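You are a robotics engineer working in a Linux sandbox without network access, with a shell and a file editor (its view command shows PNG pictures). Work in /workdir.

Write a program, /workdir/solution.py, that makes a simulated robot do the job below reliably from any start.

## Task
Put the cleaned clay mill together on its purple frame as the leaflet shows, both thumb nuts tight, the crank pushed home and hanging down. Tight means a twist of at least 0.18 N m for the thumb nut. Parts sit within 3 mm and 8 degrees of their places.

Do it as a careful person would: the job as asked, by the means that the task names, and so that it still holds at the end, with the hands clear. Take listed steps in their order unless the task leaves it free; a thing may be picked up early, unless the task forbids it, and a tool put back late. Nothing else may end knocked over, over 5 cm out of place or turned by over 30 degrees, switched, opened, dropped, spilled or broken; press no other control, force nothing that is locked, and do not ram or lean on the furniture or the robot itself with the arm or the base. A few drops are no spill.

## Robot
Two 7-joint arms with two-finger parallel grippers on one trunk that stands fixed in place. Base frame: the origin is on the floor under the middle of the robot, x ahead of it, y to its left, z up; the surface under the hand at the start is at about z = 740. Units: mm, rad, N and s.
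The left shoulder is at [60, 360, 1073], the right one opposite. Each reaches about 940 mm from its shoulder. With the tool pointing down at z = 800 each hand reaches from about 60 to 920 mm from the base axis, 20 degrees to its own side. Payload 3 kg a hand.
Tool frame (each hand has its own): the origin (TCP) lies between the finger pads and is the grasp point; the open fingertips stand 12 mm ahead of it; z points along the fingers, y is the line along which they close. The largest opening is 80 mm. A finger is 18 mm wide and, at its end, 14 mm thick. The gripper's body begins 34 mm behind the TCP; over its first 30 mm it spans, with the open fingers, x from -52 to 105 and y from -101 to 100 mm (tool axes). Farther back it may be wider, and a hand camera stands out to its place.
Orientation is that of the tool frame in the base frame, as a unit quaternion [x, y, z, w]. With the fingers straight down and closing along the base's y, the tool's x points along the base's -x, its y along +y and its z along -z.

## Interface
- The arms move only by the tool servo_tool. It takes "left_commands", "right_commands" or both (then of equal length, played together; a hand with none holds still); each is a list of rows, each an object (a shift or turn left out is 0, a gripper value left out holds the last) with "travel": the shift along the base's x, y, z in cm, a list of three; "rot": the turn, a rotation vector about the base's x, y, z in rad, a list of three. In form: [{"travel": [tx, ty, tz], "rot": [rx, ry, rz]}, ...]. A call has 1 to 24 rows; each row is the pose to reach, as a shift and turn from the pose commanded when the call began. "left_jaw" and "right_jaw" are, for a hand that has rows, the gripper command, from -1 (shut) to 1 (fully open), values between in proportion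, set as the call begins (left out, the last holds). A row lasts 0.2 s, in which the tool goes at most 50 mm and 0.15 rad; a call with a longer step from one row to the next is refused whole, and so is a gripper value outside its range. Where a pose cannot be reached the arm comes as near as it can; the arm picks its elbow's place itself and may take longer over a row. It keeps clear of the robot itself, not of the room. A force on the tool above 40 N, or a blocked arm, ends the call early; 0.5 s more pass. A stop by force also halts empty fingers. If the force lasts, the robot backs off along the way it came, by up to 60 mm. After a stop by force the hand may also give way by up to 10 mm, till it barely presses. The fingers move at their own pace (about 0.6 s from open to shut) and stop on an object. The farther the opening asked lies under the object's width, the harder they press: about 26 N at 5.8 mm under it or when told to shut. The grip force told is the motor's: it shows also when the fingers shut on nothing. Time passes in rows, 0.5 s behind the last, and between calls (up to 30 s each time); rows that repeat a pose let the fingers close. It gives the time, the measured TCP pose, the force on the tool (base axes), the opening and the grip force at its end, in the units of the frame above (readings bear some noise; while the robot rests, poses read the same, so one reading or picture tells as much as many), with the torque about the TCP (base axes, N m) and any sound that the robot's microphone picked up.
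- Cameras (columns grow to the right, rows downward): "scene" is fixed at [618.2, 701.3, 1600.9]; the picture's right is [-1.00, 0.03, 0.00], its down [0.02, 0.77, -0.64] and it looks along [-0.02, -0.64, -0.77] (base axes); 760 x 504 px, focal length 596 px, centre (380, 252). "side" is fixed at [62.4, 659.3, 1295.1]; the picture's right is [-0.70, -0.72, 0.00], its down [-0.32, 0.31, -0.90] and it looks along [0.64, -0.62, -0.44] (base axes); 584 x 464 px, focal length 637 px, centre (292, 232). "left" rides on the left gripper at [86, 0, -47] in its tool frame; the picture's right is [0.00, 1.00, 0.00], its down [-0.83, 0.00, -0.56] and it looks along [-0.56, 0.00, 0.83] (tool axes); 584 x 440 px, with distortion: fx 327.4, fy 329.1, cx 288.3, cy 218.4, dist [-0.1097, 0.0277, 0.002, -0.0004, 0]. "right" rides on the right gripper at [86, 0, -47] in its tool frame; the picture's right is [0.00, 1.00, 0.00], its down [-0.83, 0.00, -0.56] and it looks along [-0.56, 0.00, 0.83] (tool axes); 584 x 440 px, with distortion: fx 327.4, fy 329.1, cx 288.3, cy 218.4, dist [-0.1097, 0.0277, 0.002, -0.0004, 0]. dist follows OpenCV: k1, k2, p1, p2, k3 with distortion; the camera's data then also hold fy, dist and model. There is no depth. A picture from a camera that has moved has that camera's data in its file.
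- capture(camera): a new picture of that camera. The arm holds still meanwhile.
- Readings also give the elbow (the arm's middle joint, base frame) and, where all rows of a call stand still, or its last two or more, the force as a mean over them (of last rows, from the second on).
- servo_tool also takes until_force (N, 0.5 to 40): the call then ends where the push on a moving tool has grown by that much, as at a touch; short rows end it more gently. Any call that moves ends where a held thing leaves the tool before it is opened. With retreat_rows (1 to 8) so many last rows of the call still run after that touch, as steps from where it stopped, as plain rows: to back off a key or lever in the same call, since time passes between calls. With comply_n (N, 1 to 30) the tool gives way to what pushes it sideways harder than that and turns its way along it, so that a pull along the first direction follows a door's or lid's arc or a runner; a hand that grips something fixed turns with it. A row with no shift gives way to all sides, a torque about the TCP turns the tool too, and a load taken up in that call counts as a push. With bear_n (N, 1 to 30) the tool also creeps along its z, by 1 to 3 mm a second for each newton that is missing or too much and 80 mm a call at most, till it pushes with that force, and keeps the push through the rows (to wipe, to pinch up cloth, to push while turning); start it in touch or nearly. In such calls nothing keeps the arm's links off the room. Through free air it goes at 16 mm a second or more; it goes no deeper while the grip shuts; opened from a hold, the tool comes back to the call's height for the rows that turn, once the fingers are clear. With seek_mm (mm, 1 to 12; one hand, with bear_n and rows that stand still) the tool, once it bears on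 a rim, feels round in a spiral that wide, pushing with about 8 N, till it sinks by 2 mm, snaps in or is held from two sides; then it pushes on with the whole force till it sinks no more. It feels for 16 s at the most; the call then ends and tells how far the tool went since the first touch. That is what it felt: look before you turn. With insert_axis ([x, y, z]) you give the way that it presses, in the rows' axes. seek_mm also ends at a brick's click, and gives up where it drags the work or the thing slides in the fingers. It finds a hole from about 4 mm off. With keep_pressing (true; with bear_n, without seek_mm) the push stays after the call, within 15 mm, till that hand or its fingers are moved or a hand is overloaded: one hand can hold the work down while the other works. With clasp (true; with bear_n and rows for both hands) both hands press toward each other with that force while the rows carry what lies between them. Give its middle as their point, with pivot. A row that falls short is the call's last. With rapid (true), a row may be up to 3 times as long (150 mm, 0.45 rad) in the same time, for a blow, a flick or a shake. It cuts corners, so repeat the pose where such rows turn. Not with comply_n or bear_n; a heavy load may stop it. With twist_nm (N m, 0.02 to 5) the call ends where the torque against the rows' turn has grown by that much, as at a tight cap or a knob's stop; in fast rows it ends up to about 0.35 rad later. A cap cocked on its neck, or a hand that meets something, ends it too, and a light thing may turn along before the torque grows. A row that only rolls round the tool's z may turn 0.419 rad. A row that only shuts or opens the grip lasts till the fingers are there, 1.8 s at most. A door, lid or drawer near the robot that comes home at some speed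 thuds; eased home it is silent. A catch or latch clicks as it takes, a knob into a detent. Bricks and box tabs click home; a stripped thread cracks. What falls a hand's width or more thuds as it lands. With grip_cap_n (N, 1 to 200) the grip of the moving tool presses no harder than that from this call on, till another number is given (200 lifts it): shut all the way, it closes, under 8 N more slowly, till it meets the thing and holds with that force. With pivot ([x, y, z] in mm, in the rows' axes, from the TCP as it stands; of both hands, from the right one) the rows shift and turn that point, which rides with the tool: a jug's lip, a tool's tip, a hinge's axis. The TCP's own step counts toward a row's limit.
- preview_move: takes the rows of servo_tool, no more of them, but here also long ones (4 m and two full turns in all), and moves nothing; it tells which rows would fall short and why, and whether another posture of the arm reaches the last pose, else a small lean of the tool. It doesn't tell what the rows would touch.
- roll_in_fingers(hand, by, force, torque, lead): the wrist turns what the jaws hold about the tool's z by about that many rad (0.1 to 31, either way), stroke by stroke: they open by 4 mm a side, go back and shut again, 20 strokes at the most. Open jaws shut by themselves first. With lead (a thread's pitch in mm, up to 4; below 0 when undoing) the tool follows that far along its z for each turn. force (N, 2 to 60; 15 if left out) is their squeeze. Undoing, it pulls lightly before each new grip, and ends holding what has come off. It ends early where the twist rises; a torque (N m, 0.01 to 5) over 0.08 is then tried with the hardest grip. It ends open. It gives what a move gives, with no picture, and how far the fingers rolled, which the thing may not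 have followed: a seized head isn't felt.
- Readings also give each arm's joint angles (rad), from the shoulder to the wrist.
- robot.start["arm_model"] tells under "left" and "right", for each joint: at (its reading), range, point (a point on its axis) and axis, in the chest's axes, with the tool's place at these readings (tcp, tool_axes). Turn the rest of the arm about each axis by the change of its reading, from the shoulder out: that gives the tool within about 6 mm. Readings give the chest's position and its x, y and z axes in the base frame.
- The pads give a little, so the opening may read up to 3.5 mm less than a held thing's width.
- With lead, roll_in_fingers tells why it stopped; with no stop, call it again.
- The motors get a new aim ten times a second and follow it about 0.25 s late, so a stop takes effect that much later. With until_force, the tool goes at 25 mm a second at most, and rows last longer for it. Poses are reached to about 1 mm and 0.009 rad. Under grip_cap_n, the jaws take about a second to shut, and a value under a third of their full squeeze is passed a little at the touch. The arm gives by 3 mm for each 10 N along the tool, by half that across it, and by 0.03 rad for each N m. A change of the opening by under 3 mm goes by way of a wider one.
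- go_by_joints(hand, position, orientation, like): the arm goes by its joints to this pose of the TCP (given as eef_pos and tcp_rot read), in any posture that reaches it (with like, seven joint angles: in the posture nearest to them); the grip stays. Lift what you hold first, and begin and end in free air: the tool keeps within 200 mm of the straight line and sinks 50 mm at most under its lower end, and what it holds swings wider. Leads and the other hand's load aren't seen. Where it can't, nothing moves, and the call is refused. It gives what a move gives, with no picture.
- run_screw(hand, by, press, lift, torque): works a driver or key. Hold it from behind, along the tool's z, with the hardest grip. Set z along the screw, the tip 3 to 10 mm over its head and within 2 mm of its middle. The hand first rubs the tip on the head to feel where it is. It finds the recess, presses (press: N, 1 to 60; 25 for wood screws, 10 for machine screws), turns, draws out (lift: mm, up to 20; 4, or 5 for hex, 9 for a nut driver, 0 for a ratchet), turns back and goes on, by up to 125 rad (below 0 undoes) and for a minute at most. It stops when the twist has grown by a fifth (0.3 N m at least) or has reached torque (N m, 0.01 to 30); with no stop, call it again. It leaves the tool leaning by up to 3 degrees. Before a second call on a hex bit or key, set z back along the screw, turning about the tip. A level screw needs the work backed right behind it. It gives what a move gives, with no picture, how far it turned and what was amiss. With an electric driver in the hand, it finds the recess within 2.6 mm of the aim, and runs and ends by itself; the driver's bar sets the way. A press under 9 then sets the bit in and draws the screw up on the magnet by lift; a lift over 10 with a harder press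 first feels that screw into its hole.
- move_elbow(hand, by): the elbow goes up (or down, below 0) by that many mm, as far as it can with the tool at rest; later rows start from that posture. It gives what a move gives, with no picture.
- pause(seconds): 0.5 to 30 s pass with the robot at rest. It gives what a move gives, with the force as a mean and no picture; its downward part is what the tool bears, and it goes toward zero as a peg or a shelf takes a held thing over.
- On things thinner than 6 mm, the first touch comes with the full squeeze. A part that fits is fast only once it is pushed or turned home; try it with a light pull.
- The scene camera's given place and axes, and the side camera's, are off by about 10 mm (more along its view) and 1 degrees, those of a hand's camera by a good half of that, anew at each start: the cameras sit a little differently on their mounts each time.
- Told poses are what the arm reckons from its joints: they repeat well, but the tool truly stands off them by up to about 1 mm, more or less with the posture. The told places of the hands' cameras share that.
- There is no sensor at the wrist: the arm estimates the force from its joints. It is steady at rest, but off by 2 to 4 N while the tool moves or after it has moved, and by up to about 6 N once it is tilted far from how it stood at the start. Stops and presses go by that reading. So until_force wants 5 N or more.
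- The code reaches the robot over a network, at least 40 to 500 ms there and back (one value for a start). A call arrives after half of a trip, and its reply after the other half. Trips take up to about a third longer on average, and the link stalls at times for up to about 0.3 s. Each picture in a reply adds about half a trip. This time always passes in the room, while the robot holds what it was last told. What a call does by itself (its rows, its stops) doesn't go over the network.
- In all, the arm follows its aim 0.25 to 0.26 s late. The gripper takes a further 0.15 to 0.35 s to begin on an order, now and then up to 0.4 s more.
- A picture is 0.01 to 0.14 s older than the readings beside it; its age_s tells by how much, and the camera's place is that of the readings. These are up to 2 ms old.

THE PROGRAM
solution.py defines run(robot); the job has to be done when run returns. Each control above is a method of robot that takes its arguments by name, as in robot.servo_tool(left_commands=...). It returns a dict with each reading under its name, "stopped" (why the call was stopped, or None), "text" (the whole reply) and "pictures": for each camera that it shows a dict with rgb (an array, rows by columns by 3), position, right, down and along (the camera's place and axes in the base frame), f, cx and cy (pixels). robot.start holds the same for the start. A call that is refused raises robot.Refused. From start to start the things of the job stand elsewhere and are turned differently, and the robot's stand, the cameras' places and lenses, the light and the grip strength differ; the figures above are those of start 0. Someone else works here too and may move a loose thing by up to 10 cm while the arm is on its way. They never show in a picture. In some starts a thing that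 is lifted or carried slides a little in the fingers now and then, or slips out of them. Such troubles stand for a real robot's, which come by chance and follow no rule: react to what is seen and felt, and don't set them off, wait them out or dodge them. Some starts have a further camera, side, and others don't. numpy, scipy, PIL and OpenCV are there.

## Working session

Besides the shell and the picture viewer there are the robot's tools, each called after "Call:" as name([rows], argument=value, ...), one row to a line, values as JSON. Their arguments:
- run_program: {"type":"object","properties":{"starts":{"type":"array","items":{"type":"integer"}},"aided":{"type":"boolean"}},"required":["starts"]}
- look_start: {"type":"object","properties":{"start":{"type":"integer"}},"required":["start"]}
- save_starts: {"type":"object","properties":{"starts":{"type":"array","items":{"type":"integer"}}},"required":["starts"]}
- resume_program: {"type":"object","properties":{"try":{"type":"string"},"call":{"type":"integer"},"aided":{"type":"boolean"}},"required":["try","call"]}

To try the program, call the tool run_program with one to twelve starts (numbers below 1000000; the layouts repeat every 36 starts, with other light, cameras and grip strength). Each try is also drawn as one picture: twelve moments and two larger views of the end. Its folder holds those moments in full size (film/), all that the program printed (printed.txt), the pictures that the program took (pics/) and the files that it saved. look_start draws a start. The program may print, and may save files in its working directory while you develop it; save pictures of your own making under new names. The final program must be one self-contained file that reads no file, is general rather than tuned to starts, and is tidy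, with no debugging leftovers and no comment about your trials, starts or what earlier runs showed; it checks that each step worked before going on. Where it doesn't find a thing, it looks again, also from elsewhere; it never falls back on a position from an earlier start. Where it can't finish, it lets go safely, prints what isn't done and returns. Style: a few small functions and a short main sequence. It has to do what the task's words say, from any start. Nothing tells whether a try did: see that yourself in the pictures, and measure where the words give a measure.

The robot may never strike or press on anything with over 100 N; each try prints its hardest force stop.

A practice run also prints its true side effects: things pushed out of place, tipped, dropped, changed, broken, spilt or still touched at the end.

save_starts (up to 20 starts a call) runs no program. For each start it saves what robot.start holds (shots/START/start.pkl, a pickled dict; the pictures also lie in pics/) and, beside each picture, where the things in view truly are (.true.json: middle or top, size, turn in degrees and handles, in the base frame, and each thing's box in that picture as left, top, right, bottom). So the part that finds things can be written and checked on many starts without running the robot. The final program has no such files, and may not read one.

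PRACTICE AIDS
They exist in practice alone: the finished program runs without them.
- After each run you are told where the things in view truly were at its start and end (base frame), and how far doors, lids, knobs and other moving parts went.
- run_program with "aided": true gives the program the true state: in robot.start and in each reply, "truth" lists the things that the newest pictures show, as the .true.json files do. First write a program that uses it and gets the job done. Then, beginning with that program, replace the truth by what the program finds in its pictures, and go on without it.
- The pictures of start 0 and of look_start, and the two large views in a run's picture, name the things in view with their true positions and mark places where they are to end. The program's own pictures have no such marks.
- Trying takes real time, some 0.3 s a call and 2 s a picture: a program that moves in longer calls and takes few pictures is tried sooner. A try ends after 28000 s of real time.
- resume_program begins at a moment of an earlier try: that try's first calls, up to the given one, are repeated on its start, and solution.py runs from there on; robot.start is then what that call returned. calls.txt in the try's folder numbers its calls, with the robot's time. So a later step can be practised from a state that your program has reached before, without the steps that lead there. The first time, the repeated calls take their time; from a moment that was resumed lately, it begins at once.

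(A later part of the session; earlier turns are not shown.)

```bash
    """Eases the held part into its seat. It circles a little at the mouth, so that no end stays caught on a rim."""
    kind, method = arm.part.kind, METHODS[arm.part.kind.name]
    watchers = line_up(place, arm, shift(*method.entry * method.out) @ sitting)
    entry, held, out = arm.aim, arm.held, arm.frame[:3, :3] @ method.out
    sway = np.tile(circle(0, out, 1.1, 7)[0], (3, 1)) * np.minimum(np.arange(20, -1, -1) / 3, 1)[:, None]
    caught = arm.follow([shift(*side - depth * out) @ entry for side, depth in zip(sway, np.linspace(1.5, 7.5, 21))],
                        until_force=14)
    if kind.name in ("roller", "scraper"):
        see_load(place, arm, [place.look_at_mill(watcher) for watcher in watchers])
        caught = caught or kind.shape.apart(held, arm.held) > 3.5
    if caught or arm.feel(shift(*(method.release - method.entry) * out) @ entry, 8, 15) > 2.5:
        arm.move(entry, speed=30)
        raise Trouble(f"the {kind.name} did not go in")


def wrench(arm):
    """Turns the nut on with the hardest grip till it is well past tight or the fingers slip; returns the twist reached."""
    start, twists = arm.aim, [0.0] * 4
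    arm.set_jaws(0)
    for _ in range(18):
        arm.servo([arm.aim @ turn(Z, 2.3)] * 2)
        twists.append(arm.readings[arm.name + "_wrist_torque"][2])
        if np.mean(twists[-5:]) > 2 * TIGHT:
            break
    arm.set_jaws(arm.grip.opening)
    arm.move(start)
    return np.convolve(twists, np.ones(5) / 5).max()


def screw_down(arm, seat):
    """Runs the nut down its stud and makes it tight."""
    for _ in range(6):
        if arm.roll(by=31, force=15, torque=0.3, lead=1.0) and wrench(arm) > 1.4 * TIGHT:
            break
    else:
        raise Trouble("the thumb nut does not get tight")


def hang_crank(place, arm, seat):
    """Swings the crank down in loose fingers, lets it hang, and pushes its hub home with the fingertips."""
    axle, spoke = arm.frame[:3, 1], -60 * (arm.tool @ arm.held)[:3, 2]
    downward = np.sign(np.cross(spoke, axle)[2]) * axle
    arm.set_jaws(0, grip_cap_n=5)
    arm.follow([shift(*apply(turn(downward, angle), spoke) - spoke) @ arm.aim for angle in range(4, 61, 4)], until_force=12)
    arm.set_jaws(80, grip_cap_n=200)
    arm.part.pose, arm.part = place.frame @ seat, None
    arm.move(shift(*-35 * axle) @ arm.aim, speed=40)
    push = arm.frame @ hand_pose(apply(seat, -15.7 * Y), 90, 30) @ shift(9, 0, -12)
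    arm.move(shift(*-40 * axle) @ push, shift(*-22 * axle) @ push, speed=80, opening=0)
    arm.feel(shift(*3.5 * axle) @ push, 12, 12)
    arm.move(shift(*-25 * axle) @ push, speed=40)


def check_seat(place, arm, part, seat):
    """Looks at the mill from the front, and from the side if in doubt, to see that a part sits in its seat."""
    kind, due, views = part.kind, place.frame @ seat, []
    for yaw in (10, 60):
        middle = apply(arm.frame, (0, seat[1, 3], max(seat[2, 3], 60)))
        place.travel(arm, looking(middle, 230, yaw * arm.inward, 55), 80)
        views.append(place.look_at_mill(arm))
        pose, support = refine(views, kind.shape, due, (1, 1, 1, 0.7, 0.7, 0.7), FINE[1:], place.screens(part))
        if support > 0.45 and kind.shape.apart(pose, due) < 2.5:
            part.seated = True
            return
    raise part.lose(due, "does not sit in its place")


def fill(place, name, seat):
    """Puts one part into its seat and checks it."""
    arm, sitting = get_hold(place, name, seat)
    part = arm.part
    insert(place, arm, sitting)
    if name == "nut":
        screw_down(arm, seat)
    if name == "crank":
        hang_crank(place, arm, seat)
    else:
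        let_go(arm, place.frame @ seat)
    check_seat(place, arm, part, seat)


def fetch_early(place, name):
    """Moves the parts that a filled mill would keep the hands from to the open table."""
    method = METHODS[name]
    mill = [apply(place.frame @ seat, place.loose(kind)[0].kind.shape.skin) for kind, seat in STEPS if place.loose(kind)]
    for part in found(place, name):
        cloud = np.vstack([place.cloud(), *mill])
        if all(cost_to_pick(arm, options, part.pose, cloud).min() > 4
               for options in (method.fitting, method.fetching) for arm in place.arms):
            _, arm, grip = plan_fetching(place, [part])
            take(place, part, arm, grip)
            put_aside(place, arm)


def put_aside(place, arm):
    """Sets the held part down on the open table: ready for fitting if that can be, else as the hand has it."""
    as_held = shift(*-arm.aim[:3, 3]) @ arm.aim @ arm.held
    as_held = shift(z=2 - lowest(arm.part.kind.shape.bounds, as_held)) @ as_held
    for lies in (METHODS[arm.part.kind.name].laid, [as_held]):
        spot = free_spot(place, arm, lies)
        if spot is not None:
            return set_down(place, arm, spot)
    raise Trouble(f"there is no room to set the {arm.part.kind.name} down")


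def regroup(place):
    """After a mishap: notes what has slipped out, and lifts the empty hands clear of whatever may lie about."""
    for arm in place.arms:
        if arm.part and (arm.empty or arm.opening > arm.grip.width + 6):
            arm.part.lose(arm.tool, "")
            arm.part = None
        if not arm.part and arm.aim[2, 3] < TABLE + 230:
            arm.move(shift(z=TABLE + 240 - arm.aim[2, 3]) @ arm.aim)


def persist(step, place, *details):
    """Runs a step, and runs it again after a mishap."""
    for _ in range(7):
        try:
            return step(place, *details)
        except Trouble as trouble:
            print(f"{trouble}; trying again")
            regroup(place)
    raise Trouble("too many mishaps in one step")


def run(robot):
    place, done = Workplace(robot), 0
    try:
        survey(place)
        for name, seat in STEPS:
            persist(fill, place, name, seat)
            done += 1
            if name == "tray":
                persist(fetch_early, place, "cover")
                persist(fetch_early, place, "nut")
    except Trouble as trouble:
        print(f"giving up: {trouble}. Not in place: {', '.join(name for name, _ in STEPS[done:])}")
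    for arm in place.arms:
        if arm.part:
            put_aside(place, arm)
        place.park(arm)
E
python - <<'E'
p='/workdir/src/b_things.py'; s=open(p).read()
s=s.replace("FRAME_BULK = Shape([*CHEEKS.boxes, BASE, box(11, 125, (0, 7))],","PLATE = Shape([BASE, box(11, 125, (0, 7))])\nFRAME_BULK = Shape([*CHEEKS.boxes, *PLATE.boxes],")
s+='''LOOKALIKES = {"yellow": [LEAFLET_BULK], "purple": [LEAFLET_BULK, CHEEKS, COVER], "black": [LEAFLET_BULK, NUT, CRANK],
              "grey": [LEAFLET_BULK, PLATE, ROLLER, SCRAPER, NUT, CRANK]}
'''
open(p,'w').write(s)
p='/workdir/src/a_geometry.py'; s=open(p).read()
s=s.replace("from scipy.spatial.transform","from scipy.spatial import cKDTree\nfrom scipy.spatial.transform")
open(p,'w').write(s)
p='/workdir/src/g_handling.py'; s=open(p).read()
s=s.replace('''taking and putting

''','''taking and putting

# How far a part may be expected to sit off its grip without having slid: mm and degrees, in the tool's axes.
GIVE = {"roller": (1, 0.6, 0.4, 0.3, 0.2, 0.5), "scraper": (1, 0.6, 2, 0.5, 2, 0.5), "crank": (1, 0.6, 1, 1, 0.5, 0.7)}


''')
open(p,'w').write(s)
E
cat > src/z_try.py <<'E'


_OUT = []
_print = print
def print(*a, **k):
    if 'file' in k: return _print(*a, **k)
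    log('PRINT', *a); _OUT.append(f'[{_N["call"]} ' + ' '.join(map(str, a)).replace('; trying again', '').replace('the ', '').replace('; commanded pose is now measured one', '')[:120] + ']')
_fill = fill
def fill(place, name, seat):
    _fill(place, name, seat); k = sum(p.seated for p in place.parts); _OUT.append(name[:3]); checkpoint(place, str(k))
_survey = survey
def survey(place):
    _N['place'] = place; _survey(place); checkpoint(place, '0')
_find = Workplace.find
def _find2(self, part, views, *a, **k):
    r = _find(self, part, views, *a, **k); log('FIND', part.kind.name, [getattr(v, 'n', 0) for v in views][-8:], 'rating %.2f' % r, None if part.pose is None else six(part.pose)); return r
Workplace.find = _find2
_locate = locate
def locate(place, part):
    checkpoint(place, f'lost{_N["call"]}'); return _locate(place, part)
_run = run
def finish():
    import resource
    _print(' '.join(_OUT), 'cpu %.0f rss %.0f' % (time.process_time(), resource.getrusage(0).ru_maxrss / 1024))
def run(robot):
    try: _run(Spy(robot))
    except Exception: log(traceback.format_exc()); _OUT.append('CRASH ' + traceback.format_exc()[-250:])
    finish()
E
./build.sh; sed -n 1,40p t10.py; sed -n 1,25p t7.py
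```

```text
exec(open('/workdir/t7.py').read().split("\nif __name__")[0])
exec(open('/workdir/src/f_grips.py').read())
class R: pass
def world(i):
    arms,views=cached(i); r=R(); r.start=pickle.load(open(f'/workdir/shots/{i}/start.pkl','rb'))
    place=Workplace(r); place.arms=list(arms.values()); place.frame=place.arms[1].frame
    fn=f'/workdir/tmp/world{i}.pkl'
    if not os.path.exists(fn):
        wide=views[:6]
        (leaflet, _), = search(wide, LEAFLET, LEAFLET_LEAN, "not wood", (0,), range(-20, 21, 4), place.screens())
        leaflet, s = refine(wide, LEAFLET, leaflet, (30, 30, 1, 0.01, 0.1, 6), [(20, "not wood"), *FINE], place.screens())
        place.fixed.append((LEAFLET_BULK, leaflet))
        for part in place.parts: assert place.find(part, views)
        drying = [part.pose for part in place.named("roller") + place.named("scraper") if part.pose is not None]
        rest = drying[0].copy(); rest[:3, 3] = *np.mean(drying, axis=0)[:2, 3], TABLE
        place.fixed.append((REST, rest))
        c=clutter(views, [(FRAME_BULK, place.frame), *place.things()])
        pickle.dump(([p.pose for p in place.parts],[p for _,p in place.fixed],c),open(fn,'wb'))
    P,F,place.clutter=pickle.load(open(fn,'rb'))
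    for p,q in zip(place.parts,P): p.pose=q
    place.fixed=list(zip((LEAFLET_BULK,REST),F))
    return place
def topview(place):
    c=place.cloud(); c=c[np.argsort(c[:,2])]; im=np.full((400,610,3),255,np.uint8)
    col=cv2.applyColorMap(np.uint8(np.clip((c[:,2]-740)*1.4,0,255))[:,None],cv2.COLORMAP_JET)[:,0,::-1]
    for p,k in zip(c,col): cv2.circle(im,(int((560-p[1])/2),int((1100-p[0])/2)),1,[int(x) for x in k],-1)
    return im
SEATS=[('tray',shift(z=15)),('roller',shift(13.5,0,AXLE)),('roller',shift(-13.5,0,AXLE+1)),('scraper',shift(41.85,0,87)),('scraper',shift(-41.85,0,87)),
 ('cover',shift(0,STUD_Y,110.6)),('cover',shift(0,-STUD_Y,110.6)),('nut',shift(0,STUD_Y,123.6)),('nut',shift(0,-STUD_Y,123.6)),('crank',shift(-13.5,-99.5,AXLE))]
if __name__=='__main__':
  ims=[]
  for i in S:
    place=world(i); ims.append(topview(place)); out=f'{i} {place.frame[:2,3].round()} n={len(place.clutter)}'; done=[]; t0=time.time()
    for name,seat in SEATS:
        part=[p for p in place.named(name) if p not in done][0]; m=METHODS[name]; out+=f' |{name[:2]}'
        for arm in place.arms:
            a=cost_to_pick(arm,m.fitting,part.pose,place.cloud()); b=cost_to_fit(arm,m.fitting,m,seat,place.cloud(part)).min(1)
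            if np.isfinite((a+b).min()): out+=' %.1f'%(a+b).min()
            else: out+=' (f%.1f s%.1f)'%(cost_to_pick(arm,m.fetching or m.fitting,part.pose,place.cloud()).min(),b.min())
        done.append(part); part.pose=place.frame@seat
exec(open('/workdir/t6.py').read().split("if __name__")[0])
import os
def cached(i):
    d=pickle.load(open(f'/workdir/shots/{i}/start.pkl','rb')); log=pickle.load(open(f'/workdir/runs/007_start{i}/log.pkl','rb'))
    fn=f'/workdir/tmp/calib{i}.pkl'
    if not os.path.exists(fn):
        arms,views=setup(i,False); pickle.dump({n:(a.bias,a.mount,a.frame,a.wood) for n,a in arms.items()},open(fn,'wb'))
    c=pickle.load(open(fn,'rb'))
    arms={n:Arm(None,n,d) for n in('left','right')}
    for n,a in arms.items(): a.bias,a.mount,a.frame,a.wood=c[n]
    views=[View(a,d['pictures'][a.name]) for a in arms.values()]
    for n,p,r in log:
        d.update(r); views.append(View(arms[n],p))
    return arms,views
def draw(view,items,scale=1):
    im=cv2.resize(view.rgb[...,:3].copy(),None,fx=scale,fy=scale,interpolation=cv2.INTER_CUBIC)
    for it in items:
        shape,pose=it[:2]; col=it[2] if len(it)>2 else (255,0,0)
        c=inverse(view.pose)@pose
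        p,t=shape.outline(inverse(c)[:3,3]); p=apply(c,p); p=p[p[:,2]>5]
        for u,v in (view.pixels(p)+.5)*scale-.5:
            if 0<=u<im.shape[1]-1 and 0<=v<im.shape[0]-1: cv2.circle(im,(int(round(u)),int(round(v))),1 if scale>1 else 1,col,-1)
    return im[::-1,::-1]
if __name__=='__main__':
    STAND=Shape([box((0,150),210,(0,2))],pitch=50)
```

```bash
cd /workdir && ls && wc -l src/*.py && cat build.sh
```

```text
build.sh
lg.sh
lib0.py
log.txt
off.py
pics
runs
shots
show.py
solution.py
src
start0
t1.py
t10.py
t2.py
t3.py
t4.py
t5.py
t6.py
t7.py
t8.py
t9.py
tmp
tools_montage.py
truth.py
v0.py
  196 src/a_geometry.py
   51 src/b_things.py
  282 src/c_vision.py
  195 src/d_arm.py
  209 src/e_workplace.py
  130 src/f_grips.py
  134 src/g_handling.py
  178 src/h_steps.py
   68 src/y_debug.py
   21 src/z_survey_test.py
   28 src/z_try.py
   52 src/z_try012.py
 1544 total
#!/bin/bash
cd /workdir; cat src/[a-h]_*.py "$@" > solution.py; python -m pyflakes solution.py 2>/dev/null | grep -v "unused\|redefinition" ; python -c "import solution"
```

```bash
cd /workdir && cat src/a_*.py src/b_*.py
```

```text
import itertools
from collections import namedtuple
from functools import cached_property

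import cv2
import numpy as np
from scipy.ndimage import binary_erosion
from scipy.spatial import cKDTree
from scipy.spatial.transform import Rotation

X, Y, Z = np.eye(3)


# ---------------------------------------------------------------- poses (4 x 4, mm)

def shift(x=0.0, y=0.0, z=0.0):
    pose = np.eye(4)
    pose[:3, 3] = x, y, z
    return pose


def turn(axis, degrees):
    return twist([0, 0, 0, *(np.radians(degrees) * np.asarray(axis))])


def twist(six):
    """The pose given by a shift and a rotation vector."""
    pose = shift(*six[:3])
    pose[:3, :3] = cv2.Rodrigues(np.array(six[3:], float))[0]
    return pose


def inverse(pose):
    back = np.eye(4)
    back[:3, :3] = pose[:3, :3].T
    back[:3, 3] = -pose[:3, 3] @ pose[:3, :3]
    return back


def apply(pose, points):
    return np.asarray(points, float) @ pose[:3, :3].T + pose[:3, 3]


def unit(vector):
    return vector / (np.linalg.norm(vector, axis=-1, keepdims=True) + 1e-12)


def ramp(value, low, high):
    return np.clip((value - low) / (high - low), 0, 1)


def gap(start, end):
    """The shift and the rotation vector, in base axes, that lead from one pose to another."""
    return end[:3, 3] - start[:3, 3], Rotation.from_matrix(end[:3, :3] @ start[:3, :3].T).as_rotvec()


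def between(start, end, share):
    travel, rot = gap(start, end)
    return twist([*(start[:3, 3] + share * travel), *(share * rot)]) @ shift(*-start[:3, 3]) @ start


def pivoted(pose, change, axes):
    """A pose after a change that is given in other axes."""
    return axes @ change @ inverse(axes) @ pose


# ---------------------------------------------------------------- shapes

def box(x, y, z):
    """A box from three ranges; a single number stands for plus and minus that much."""
    return np.array([sorted(r) if np.ndim(r) else (-r, r) for r in (x, y, z)], float).T


def circle(centre, axis, radius, count):
    """Points on a circle, and their tangents."""
    u = unit(np.cross(axis, X if abs(axis[0]) < 0.9 else Y))
    angles = np.linspace(0, 2 * np.pi, count, endpoint=False)[:, None]
    spokes = np.cos(angles) * u + np.sin(angles) * np.cross(axis, u)
    return centre + radius * spokes, np.cross(axis, spokes)


def along(start, end, pitch, least=1):
    count = max(least, int(np.linalg.norm(np.subtract(end, start)) / pitch))
    return start + np.subtract(end, start) * (np.arange(count)[:, None] + 0.5) / count


def distance_to_boxes(points, boxes):
    """Signed distance from points to the nearest of some boxes."""
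    points, nearest = np.moveaxis(points, -1, 0).copy(), np.inf
    for low, high in boxes:
        x, y, z = (np.maximum(a - p, p - b) for p, a, b in zip(points, low, high))
        outside = np.sqrt(sum(np.maximum(beyond, 0) ** 2 for beyond in (x, y, z)))
        nearest = np.minimum(nearest, outside + np.minimum(np.maximum(np.maximum(x, y), z), 0))
    return nearest


def lowest(boxes, pose):
    return (np.asarray(boxes) * pose[2, :3]).min(1).sum(1).min() + pose[2, 3]


def distance_to_line(points, start, end):
    way = end - start
    return np.linalg.norm(points - start - np.outer(np.clip((points - start) @ way / (way @ way), 0, 1), way), axis=1)


class Shape:
    """A rigid thing made of boxes and rods (start, end, radius), with rings (centre, normal, radius) on its faces.

    sharp picks the box edges that show in pictures; with a colour, only the outline of that colour counts.
    """

    def __init__(self, boxes=(), rods=(), rings=(), pitch=3.0, least=1, sharp=None, colour=None):
        self.boxes = np.reshape(boxes, (-1, 2, 3))
        self.rods = [(np.array(a, float), np.array(b, float), r) for a, b, r in rods]
        self.rings = [(np.array(c, float), np.array(n, float), r) for c, n, r in rings]
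        self.pitch, self.colour = pitch, colour
        points, tangents = self._box_edges(least)
        keep = sharp(points, tangents) if sharp else slice(None)
        self.edges = points[keep], tangents[keep]
        self.solids = [np.array(list(itertools.product(*b.T))) for b in self.boxes]
        self.solids += [np.vstack([circle(c, unit(b - a), r, 16)[0] for c in (a, b)]) for a, b, r in self.rods]
        self.bounds = np.array([(solid.min(0), solid.max(0)) for solid in self.solids])
        self.hulls = [np.vstack([solid] + [along(p, q, 12) for p, q in self._struts(solid)]) for solid in self.solids]

    @staticmethod
    def _struts(solid):
        if len(solid) > 8:
            return zip(*np.split(solid, 2))
        return [(p, q) for p, q in itertools.combinations(solid, 2) if (p != q).sum() == 1]

    def _box_edges(self, least):
        points, tangents = [np.zeros((0, 3))], [np.zeros((0, 3))]
        for corners, axis, i, j in itertools.product(self.boxes, range(3), (0, 1), (0, 1)):
            t, u, v = np.roll(np.eye(3), -axis, axis=0)
            foot = corners[i] * u + corners[j] * v
            line = along(foot + corners[0] * t, foot + corners[1] * t, self.pitch, least)
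            around = line[:, None, None] + 0.1 * np.array([u + v, u - v, v - u, -u - v])[:, None]
            filled = ((around > self.boxes[:, 0]) & (around < self.boxes[:, 1])).all(3).any(2).sum(1)
            points.append(line[filled == 1])
            tangents.append(np.tile(t, (len(points[-1]), 1)))
        return np.vstack(points), np.vstack(tangents)

    @cached_property
    def skin(self):
        """Points all over the surface."""
        points = []
        for low, high in self.boxes:
            pitch = max(6, (high - low).max() / 25)
            grid = np.array(list(itertools.product(*(np.linspace(a, b, int((b - a) / pitch) + 2)
                                                     for a, b in zip(low, high)))))
            points.append(grid[((grid == low) | (grid == high)).any(1)])
        for start, end, radius in self.rods:
            points += [circle(centre, unit(end - start), radius, int(4 + 2 * radius))[0]
                       for centre in (start, *along(start, end, 8), end)]
        return np.vstack(points)

    def apart(self, one, other):
        """How far the shape's corners are from each other, at the most, in two poses."""
        corners = np.vstack(self.solids)
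        return np.linalg.norm(apply(one, corners) - apply(other, corners), axis=1).max()

    def hides(self, points, eye, grow=-0.3):
        """Which of the points this shape, grown by so much, covers from the eye."""
        rays = eye - points + 1e-9
        low = (self.boxes[:, 0] - grow - points[:, None]) / rays[:, None]
        high = (self.boxes[:, 1] + grow - points[:, None]) / rays[:, None]
        enter, leave = np.minimum(low, high).max(2), np.maximum(low, high).min(2)
        hidden = (np.maximum(enter, 0) < np.minimum(leave, 1)).any(1)
        for start, end, radius in self.rods:
            axis, length = unit(end - start), np.linalg.norm(end - start)
            height, climb = (points - start) @ axis, rays @ axis
            off, drift = points - start - np.outer(height, axis), rays - np.outer(climb, axis)
            a, b = (drift ** 2).sum(1), (off * drift).sum(1)
            root = np.sqrt(np.maximum(b * b - a * ((off ** 2).sum(1) - (radius + grow) ** 2), 0))
            caps = np.array([-grow - height, length + grow - height]) / climb
            enter = np.maximum((-b - root) / a, caps.min(0))
            leave = np.minimum((-b + root) / a, caps.max(0))
            hidden |= np.maximum(enter, 0) < np.minimum(leave, 1)
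        return hidden

    def outline(self, eye):
        """Points and tangents of the edges that show from the eye."""
        pieces = [self.edges]
        for start, end, radius in self.rods:
            axis = unit(end - start)
            pieces += [circle(cap, axis, radius, max(12, int(6.3 * radius / self.pitch))) for cap in (start, end)]
            out = eye - start - axis * ((eye - start) @ axis)
            near = radius / np.linalg.norm(out)
            for side in (-1, 1) if near < 1 else ():
                rim = radius * (near * unit(out) + side * np.sqrt(1 - near ** 2) * np.cross(axis, unit(out)))
                line = along(start + rim, end + rim, self.pitch)
                pieces.append((line, np.tile(axis, (len(line), 1))))
        pieces += [circle(c, n, r, 12) for c, n, r in self.rings if unit(eye - c) @ n > 0.3]
        points, tangents = (np.vstack(p) for p in zip(*pieces))
        seen = ~self.hides(points, eye)
        return points[seen], tangents[seen]


# ---------------------------------------------------------------- the mill
# Its axes: x across the rollers, y along them and away from the crank, z up from the table.

TABLE = 740.0
CHEEK_TOP = 105.6
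AXLE = 90.4
STUD_Y, STUD_TOP = 87.7, 124.5


def cheek_boxes(side):
    """One cheek with its two roller pockets and two scraper slots."""
    inner, outer = 76.75 * side, 98.8 * side
    boxes = [box(6.7, (inner, outer), (6, CHEEK_TOP))]
    for s in (-1, 1):
        boxes += [box((a * s, b * s), (inner, outer), (6, CHEEK_TOP)) for a, b in ((20.3, 39.6), (44.1, 51.85))]
        for a, b, back, floor in ((6.7, 20.3, 90.6, 84), (39.6, 44.1, 84.65, 60)):
            boxes.append(box((a * s, b * s), (back * side, outer), (6, CHEEK_TOP)))
            boxes.append(box((a * s, b * s), (inner, back * side), (6, floor)))
    return boxes


def unchamfered(points, tangents):
    return (points[:, 2] > 7) & ~((points[:, 2] > CHEEK_TOP - 6) & (abs(points[:, 0]) < 50) & (tangents[:, 0] == 0))


BASE = box(54, 104, (0, 6))
FRAME = Shape(cheek_boxes(-1) + cheek_boxes(1) + [BASE], sharp=unchamfered)
CHEEKS = Shape([box(51.85, (76.75 * s, 98.8 * s), (6, CHEEK_TOP)) for s in (-1, 1)])
PLATE = Shape([BASE, box(11, 125, (0, 7))])
FRAME_BULK = Shape([*CHEEKS.boxes, *PLATE.boxes],
                   [((0, STUD_Y * s, CHEEK_TOP), (0, STUD_Y * s, STUD_TOP), 3) for s in (-1, 1)])
LEAFLET = Shape([box((0, 300), 210, (-2, 0))], pitch=8)
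LEAFLET_LEAN = shift(z=3.5) @ turn(Y, -60)
LEAFLET_BULK = Shape([box((0, 300), 210, (-40, 0)), box((60, 150), 210, (-160, 0))], pitch=40)

REST = Shape([box(106, 70, (0, 8)), box(106, (45, 66), (0, 20)), box(106, (-66, -45), (0, 20))], pitch=40)

TRAY = Shape([box(28.3, 71.9, (6.5, 8.6)), box(27.2, 70.8, (-8.6, 6.5))], colour="yellow",
             sharp=lambda points, _: (abs(points[:, 0]) < 24) | (abs(points[:, 1]) < 67))
ROLLER = Shape(rods=[((0, -75, 0), (0, 75, 0), 12.35), ((0, -90, 0), (0, 90, 0), 6.3)], pitch=2)
SCRAPER = Shape([box(1.9, 83.8, 22.5)], pitch=6, least=8)
COVER = Shape([box(51.8, 10.85, 4.85)], pitch=2,
              rings=[((x, 0, 5 * s), s * Z, r) for s in (-1, 1) for x, r in ((-30, 2.8), (0, 3.7), (30, 2.8))])
NUT = Shape(rods=[((0, 0, -3), (0, 0, 7.8), 13.4), ((0, 0, -7.8), (0, 0, -2), 8)],
            rings=[((0, 0, 8 * s), s * Z, 3.2) for s in (-1, 1)], pitch=2)
CRANK = Shape([box(5.8, (-12.8, -6.2), (-64.5, 0))], pitch=2,
              rods=[((0, 0, 0), (0, 23, 0), 2.6), ((0, -15.7, 0), (0, 0, 0), 8.9), ((0, -52, -60), (0, -17, -60), 8.5)])
LOOKALIKES = {"yellow": [LEAFLET_BULK], "purple": [LEAFLET_BULK, CHEEKS, COVER], "black": [LEAFLET_BULK, NUT, CRANK],
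              "grey": [LEAFLET_BULK, PLATE, ROLLER, SCRAPER, NUT, CRANK]}
```

```bash
cd /workdir && cat src/c_*.py
```

```text
# ---------------------------------------------------------------- pictures

CAMERA_IN_TOOL = shift(85.8, 0, -47.4) @ turn(Y, -34.19) @ turn(Z, 90)
LUMA_CHROMA = np.float32([[0.299, 0.587, 0.114], [-0.25, -0.5, 0.75], [0.75, -0.63, -0.12]])
WOOD = np.array([0.14, -0.27, 4.8])
CELL = 2.0
TABLE_GRID = np.dstack(np.meshgrid(np.arange(300, 1100, CELL), np.arange(-660, 560, CELL), indexing="ij"))
WITHIN_REACH = (np.linalg.norm(abs(TABLE_GRID) - (60, 360), axis=2) < 930) & (TABLE_GRID[..., 1] < 500)


def fingers(opening):
    spans = ((0, 14.5, (-4.5, 12)), (3, 22, (-14, -4.5)), (8, 27, (-34, -14)))
    return [box(9, (s * (opening / 2 + a), s * (opening / 2 + b)), z) for s in (-1, 1) for a, b, z in spans]


class View:
    """One picture of a hand camera, placed by the arm's calibration as it stands."""

    def __init__(self, arm, picture):
        self.arm, self.rgb, self.fingers = arm, np.asarray(picture["rgb"]), Shape(fingers(arm.opening), pitch=30)
        self.told = shift(*picture["position"])
        axes = np.transpose([picture["right"], picture["down"], picture["along"]])
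        self.told[:3, :3] = Rotation.from_matrix(axes).as_matrix()
        self.focal = np.array([picture["f"], picture.get("fy", picture["f"])])
        self.centre = np.array([picture["cx"], picture["cy"]])
        self.lens = [float(k) for k in picture.get("dist", np.zeros(5))]
        self.correction = np.eye(4)

    @property
    def pose(self):
        return self.correction @ shift(*self.arm.bias) @ self.told @ self.arm.mount

    @property
    def tool(self):
        return self.correction @ shift(*self.arm.bias) @ self.told @ inverse(CAMERA_IN_TOOL)

    def pixels(self, points):
        """Pixels of points that are given in the camera's axes."""
        x, y, depth = np.moveaxis(points, -1, 0)
        depth = np.maximum(depth, np.hypot(x, y) / 2 + 1e-3)
        x, y = x / depth, y / depth
        k1, k2, p1, p2, k3 = self.lens
        r = x * x + y * y
        gain = 1 + r * (k1 + r * (k2 + r * k3))
        bent = [x * gain + 2 * p1 * x * y + p2 * (r + 2 * x * x), y * gain + 2 * p2 * x * y + p1 * (r + 2 * y * y)]
        return np.stack(bent, -1) * self.focal + self.centre

    def project(self, points):
        return self.pixels(np.float32(apply(inverse(self.pose), points)))

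    @cached_property
    def tone(self):
        return cv2.GaussianBlur(self.rgb.astype(np.float32), (0, 0), 0.6) @ LUMA_CHROMA.T

    @cached_property
    def colours(self):
        """How much (0 to 255) each pixel looks like each material, with the table's wood as the white balance."""
        logs = np.log(cv2.GaussianBlur(self.rgb.astype(np.float32), (0, 0), 0.9) + 8)
        tints = np.dstack([logs[..., 0] - logs[..., 1], logs[..., 2] - logs[..., 1], logs.mean(2)])
        some, wood = tints[::4, ::4].reshape(-1, 3), WOOD
        for spread in (0.14, 0.08):
            like = some[(abs(some[:, :2] - wood[:2]) < spread).all(1)]
            wood = np.median(like, axis=0) if len(like) > 0.1 * len(some) else wood
        red, blue, light = np.moveaxis(tints - np.float32(wood), 2, 0)
        purple = ramp(blue + 1.7 * red, 0.12, 0.28) * ramp(blue, 0.18, 0.3)
        green = ramp(-red, 0.22, 0.28)
        grey = ramp(blue - red, 0.1, 0.24) * (1 - purple) * (1 - green)
        ridge = ramp(cv2.morphologyEx(light, cv2.MORPH_TOPHAT, np.ones((15, 15))), 0.08, 0.25)
        shares = {"purple": purple, "yellow": ramp(-blue, 0.2, 0.4), "grey": grey, "bright line": ridge * grey ** 0.5,
                  "black": grey * ramp(-light, 0.3, 0.55), "not wood": ramp(abs(blue - red), 0.14, 0.26)}
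        return {colour: np.uint8(share * 255) for colour, share in shares.items()}

    def shows(self, colour):
        return self.colours[colour] / np.float32(255)

    def silhouette(self, shape, in_camera, grow=0):
        mask = np.zeros(self.rgb.shape[:2], np.uint8)
        for hull in shape.hulls:
            points = apply(in_camera, hull)
            pixels = self.pixels(points[points[:, 2] > 5])
            if len(pixels) > 2:
                cv2.fillConvexPoly(mask, cv2.convexHull(np.int32(pixels * 8)), 1, shift=3)
        return cv2.dilate(mask, np.ones((2 * grow + 1,) * 2, np.uint8))

    def open_sight(self, screens=()):
        """1 where neither the fingers nor any of the screens (shape, pose) show."""
        own = self.silhouette(self.fingers, inverse(CAMERA_IN_TOOL @ self.arm.mount),
                              3 if self.arm.frame is not None else 25)
        for shape, pose in screens:
            own |= self.silhouette(shape, inverse(self.pose) @ pose, 2)
        return np.pad(1 - np.float32(own[3:-3, 3:-3]), 3)

    def sees(self, points, screens):
        return (sample(self.open_sight(), self.project(points)) > 0.99) & ~covered(points, self.pose[:3, 3], screens)

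    def find_edges(self, pixels, normals, reach, colour=None):
        """Offset along each normal to the likeliest edge (or to where the colour ends), and a trust in it."""
        steps = np.arange(-max(reach, 5) - 1.5, max(reach, 5) + 1.6, 0.5)
        across = pixels[:, None] + steps[:, None] * normals[:, None]
        image = self.shows(colour) if colour else self.tone
        profile = np.mean([sample(image, across + s * normals[:, None, ::-1] * (1, -1), cv2.INTER_CUBIC,
                                  cv2.BORDER_REPLICATE) for s in (-1.5, 0, 1.5)], axis=0)
        slope = profile[:, :-2] - profile[:, 2:]
        slope = 30 * np.maximum(slope, 0) if colour else np.linalg.norm(slope, axis=2)
        before, here, after, steps = slope[:, :-2], slope[:, 1:-1], slope[:, 2:], steps[2:-2]
        peaks = here * ((here > before) & (here >= after))
        best = np.arange(len(pixels)), (peaks * np.exp(-0.7 * (steps / reach) ** 2) * (abs(steps) <= reach)).argmax(1)
        nudge = 0.25 * (after - before)[best] / np.maximum((2 * here - before - after)[best], 1e-3)
        return steps[best[1]] + np.clip(nudge, -0.25, 0.25), ramp(peaks[best] - np.quantile(here, 0.3, axis=1), 1.5, 7.5)


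def sample(image, pixels, blend=cv2.INTER_LINEAR, border=cv2.BORDER_CONSTANT):
    if pixels.ndim == 2:
        return sample(image, pixels[None], blend, border)[0] if len(pixels) else np.zeros(0)
    return cv2.remap(image, np.float32(pixels), None, blend, borderMode=border)


# ---------------------------------------------------------------- fitting shapes to pictures

def covered(points, eye, screens, grow=-0.3):
    """Which of the points one of the screens (shape, pose) hides from the eye."""
    hidden = np.zeros(len(points), bool)
    for shape, pose in screens:
        hidden |= shape.hides(apply(inverse(pose), points), apply(inverse(pose), eye), grow)
    return hidden


def match_edges(view, shape, in_camera, reach, colour, screens):
    """Pairs the shape's edge points with lines in the picture: points, normals, their offsets, trust."""
    points, tangents = shape.outline(inverse(in_camera)[:3, 3])
    pixels = view.pixels(apply(in_camera, points))
    normals = unit(view.pixels(apply(in_camera, points + 0.1 * tangents)) - pixels)[:, ::-1] * (1, -1)
    keep = view.sees(apply(view.pose @ in_camera, points), screens)
    if colour:
        body = np.float32(view.silhouette(shape, in_camera))
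        outward = np.round(sample(body, pixels - 2.5 * normals) - sample(body, pixels + 2.5 * normals))
        normals, keep = normals * outward[:, None], keep & (outward != 0)
    points, pixels, normals = points[keep], pixels[keep], normals[keep]
    offsets, trust = view.find_edges(pixels, normals, reach, colour) if keep.any() else np.zeros((2, 0))
    return points, normals, (pixels * normals).sum(1) + offsets, trust


def fit(views, in_camera, spread, stages, screens=()):
    """Finds the numbers x for which in_camera(x, view) lays a shape on the pictures' edges.

    spread is how far from zero each may be expected; a stage is (shape, reach in pixels, colour or None).
    Returns x and the share of the edges that the pictures bear out.
    """
    spread = np.asarray(spread, float)
    x = np.zeros(len(spread))

    def misfit(x):
        return np.concatenate([(view.pixels(apply(in_camera(x * spread, view), points)) * normals).sum(1) - offsets
                               for view, (points, normals, offsets, _) in zip(views, matches)])

    for shape, reach, colour in stages:
        matches = [match_edges(view, shape, in_camera(x * spread, view), reach, colour or shape.colour, screens)
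                   for view in views]
        trust = np.concatenate([match[3] for match in matches])
        if len(trust) < 12:
            return x * spread, 0.0
        start, errors = x, misfit(x)
        slopes = np.transpose([(misfit(x + 1e-3 * step) - errors) / 1e-3 for step in np.eye(len(x))])
        for width in np.geomspace(reach / 1.5, reach / 5, 6):
            weighted = slopes.T * trust / (width ** 2 + (errors + slopes @ (x - start)) ** 2) / 4
            x = start - np.linalg.solve(weighted @ slopes + np.eye(len(x)), weighted @ errors + start)
    return x * spread, np.mean(ramp(-abs(misfit(x)), -1.6, -0.8) * trust ** 0.5)


def refine(views, shape, pose, spread, stages, screens=(), about=None):
    """Fits a shape's pose. spread is three lengths and three angles in degrees, in the axes of about."""
    about = shift(*pose[:3, 3]) if about is None else about
    eyes, rest = {view: inverse(view.pose) @ about for view in views}, inverse(about) @ pose
    x, support = fit(views, lambda x, view: eyes[view] @ twist(x) @ rest, [*spread[:3], *np.radians(spread[3:])],
                     [(shape, *stage) for stage in stages], screens)
    return about @ twist(x) @ rest, support


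def filled(views, shape, pose, colour, screens=()):
    """How much of the shape, as far as the views see it, has the colour."""
    points = apply(pose, shape.skin)
    shown = np.concatenate([sample(cv2.dilate(view.shows(colour), np.ones((5, 5))),
                                   view.project(points[view.sees(points, screens)])) for view in views])
    return shown.sum() / max(len(shown), 20)


def table_layer(height):
    return np.dstack([TABLE_GRID, np.full(TABLE_GRID.shape[:2], TABLE + height)])


def table_maps(view, colour, heights, screens):
    """Seen from above: where the colour shows at all these heights, and how well each place is seen."""
    layers = [table_layer(height) for height in heights]
    pixels = [view.project(layer) for layer in layers]
    sight = view.open_sight(screens)
    rays = view.pose[:3, 3] - layers[0]
    detail = rays[..., 2] / np.linalg.norm(rays, axis=2) ** 3 * 500 ** 2
    return (np.min([sample(view.shows(colour), p) for p in pixels], axis=0),
            np.min([sample(sight, p) for p in pixels], axis=0) * np.float32(ramp(detail, 0.1, 2)))


def footprint(shape, pose, half):
    """The shape seen from above, on a square of table cells round the origin."""
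    mask = np.zeros((2 * half + 1,) * 2, np.uint8)
    for solid in shape.solids:
        corners = apply(pose, solid)[:, 1::-1] / CELL + half
        cv2.fillConvexPoly(mask, cv2.convexHull(np.int32(corners * 8)), 1, shift=3)
    return mask


def search(views, shape, lie, colour, heights, yaws, screens=(), count=1):
    """The likeliest poses, with their scores, of a shape that lies on the table in the given way."""
    maps = [table_maps(view, colour, heights, screens) for view in views]
    shown = sum(m * seen for m, seen in maps) / (sum(seen for _, seen in maps) + 0.02)
    half = int((np.linalg.norm(apply(lie, np.vstack(shape.solids))[:, :2], axis=1).max() + 18) / CELL)
    best, turned = np.full(shown.shape, -1.0), np.zeros(shown.shape)
    for yaw in yaws:
        body = footprint(shape, turn(Z, yaw) @ lie, half)
        ring = abs(cv2.distanceTransform(1 - body, cv2.DIST_L2, 3) * CELL - 12) <= 4
        score = cv2.filter2D(shown, -1, body / body.sum() - ring / ring.sum(), borderType=cv2.BORDER_CONSTANT)
        turned[score > best] = yaw
        best = np.maximum(best, score) * WITHIN_REACH
    found = []
    for _ in range(count):
        cell = np.unravel_index(best.argmax(), best.shape)
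        found.append((shift(*TABLE_GRID[cell], TABLE) @ turn(Z, turned[cell]) @ lie, best[cell]))
        near = apply(inverse(found[-1][0]), table_layer(lie[2, 3]))
        best[distance_to_boxes(near, shape.bounds) < 16] = -1
    return found


def rummage(views, shape, colour, near, screens, alike):
    """The likeliest poses of a shape that lies anyhow, anywhere round a point: those that the colour fills in all views.

    It may be hidden behind the screens, and the colour says nothing where the things that are alike show.
    """
    random, images = np.random.default_rng(0), []
    for view in views:
        patches = cv2.morphologyEx(view.shows(colour) * view.open_sight(alike), cv2.MORPH_TOPHAT, np.ones((91, 91)))
        images.append(cv2.GaussianBlur(np.maximum(patches - 0.4, -0.4 * view.open_sight(screens)), (0, 0), 1.5))

    def evidence(points):
        shown = np.mean([sample(image, view.project(points)) for view, image in zip(views, images)], axis=0)
        return np.where(points[..., 2] > TABLE - 1, shown, -0.4)

    def score(sixes):
        turned = Rotation.from_rotvec(sixes[:, 3:]).as_matrix() @ skin.T
        return evidence(turned.swapaxes(1, 2) + sixes[:, None, :3]).mean(1)

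    skin = random.permutation(shape.skin)[:80]
    spots = random.uniform((-260, -260, 0), (260, 260, 150), (400, 500, 3)) + (*near[:2], TABLE)
    spots = spots.reshape(-1, 3)[evidence(spots).argsort(axis=None)[-500:]].repeat(6, axis=0)
    sixes = np.c_[spots, Rotation.random(len(spots), random_state=0).as_rotvec()]
    for count, step in ((1000, 8), (400, 4), (150, 2), (60, 0.7)):
        sixes = sixes[np.argsort(-score(sixes))[:count]]
        scores = score(sixes)
        for _ in range(40):
            tried = sixes + random.normal(0, step, sixes.shape) * (1, 1, 1, 0.03, 0.03, 0.03) * random.random(sixes.shape)
            better = np.maximum(score(tried), scores)
            sixes, scores = np.where((better > scores)[:, None], tried, sixes), better
    return [twist(six) for six in sixes[np.argsort(-scores)[:12]]]


def clutter(views, screens):
    """Points on whatever else stands on the table: where no view sees through to the wood."""
    sights = [view.open_sight(screens) for view in views]
    wood = [(1 - cv2.dilate(view.shows("not wood"), np.ones((3, 3)))) * sight for view, sight in zip(views, sights)]
    layers = np.array([table_layer(height) for height in range(0, 170, 12)])
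    standing = []
    for layer in layers:
        pixels = [view.project(layer) for view in views]
        solid = np.max([sample(image, p) for image, p in zip(wood, pixels)], axis=0) < 0.5
        if not standing:
            solid &= sum(sample(sight, p) for sight, p in zip(sights, pixels)) > 0.99
            for shape, pose in screens:
                solid &= distance_to_boxes(apply(inverse(pose), layer), shape.bounds) > 12
            solid = cv2.morphologyEx(np.uint8(solid), cv2.MORPH_OPEN, np.ones((7, 7))) > 0
        standing.append(solid[::4, ::4])
    standing = np.logical_and.accumulate(standing)
    return layers[:, ::4, ::4][standing & ~binary_erosion(standing, border_value=1)] + 8 * Z
```

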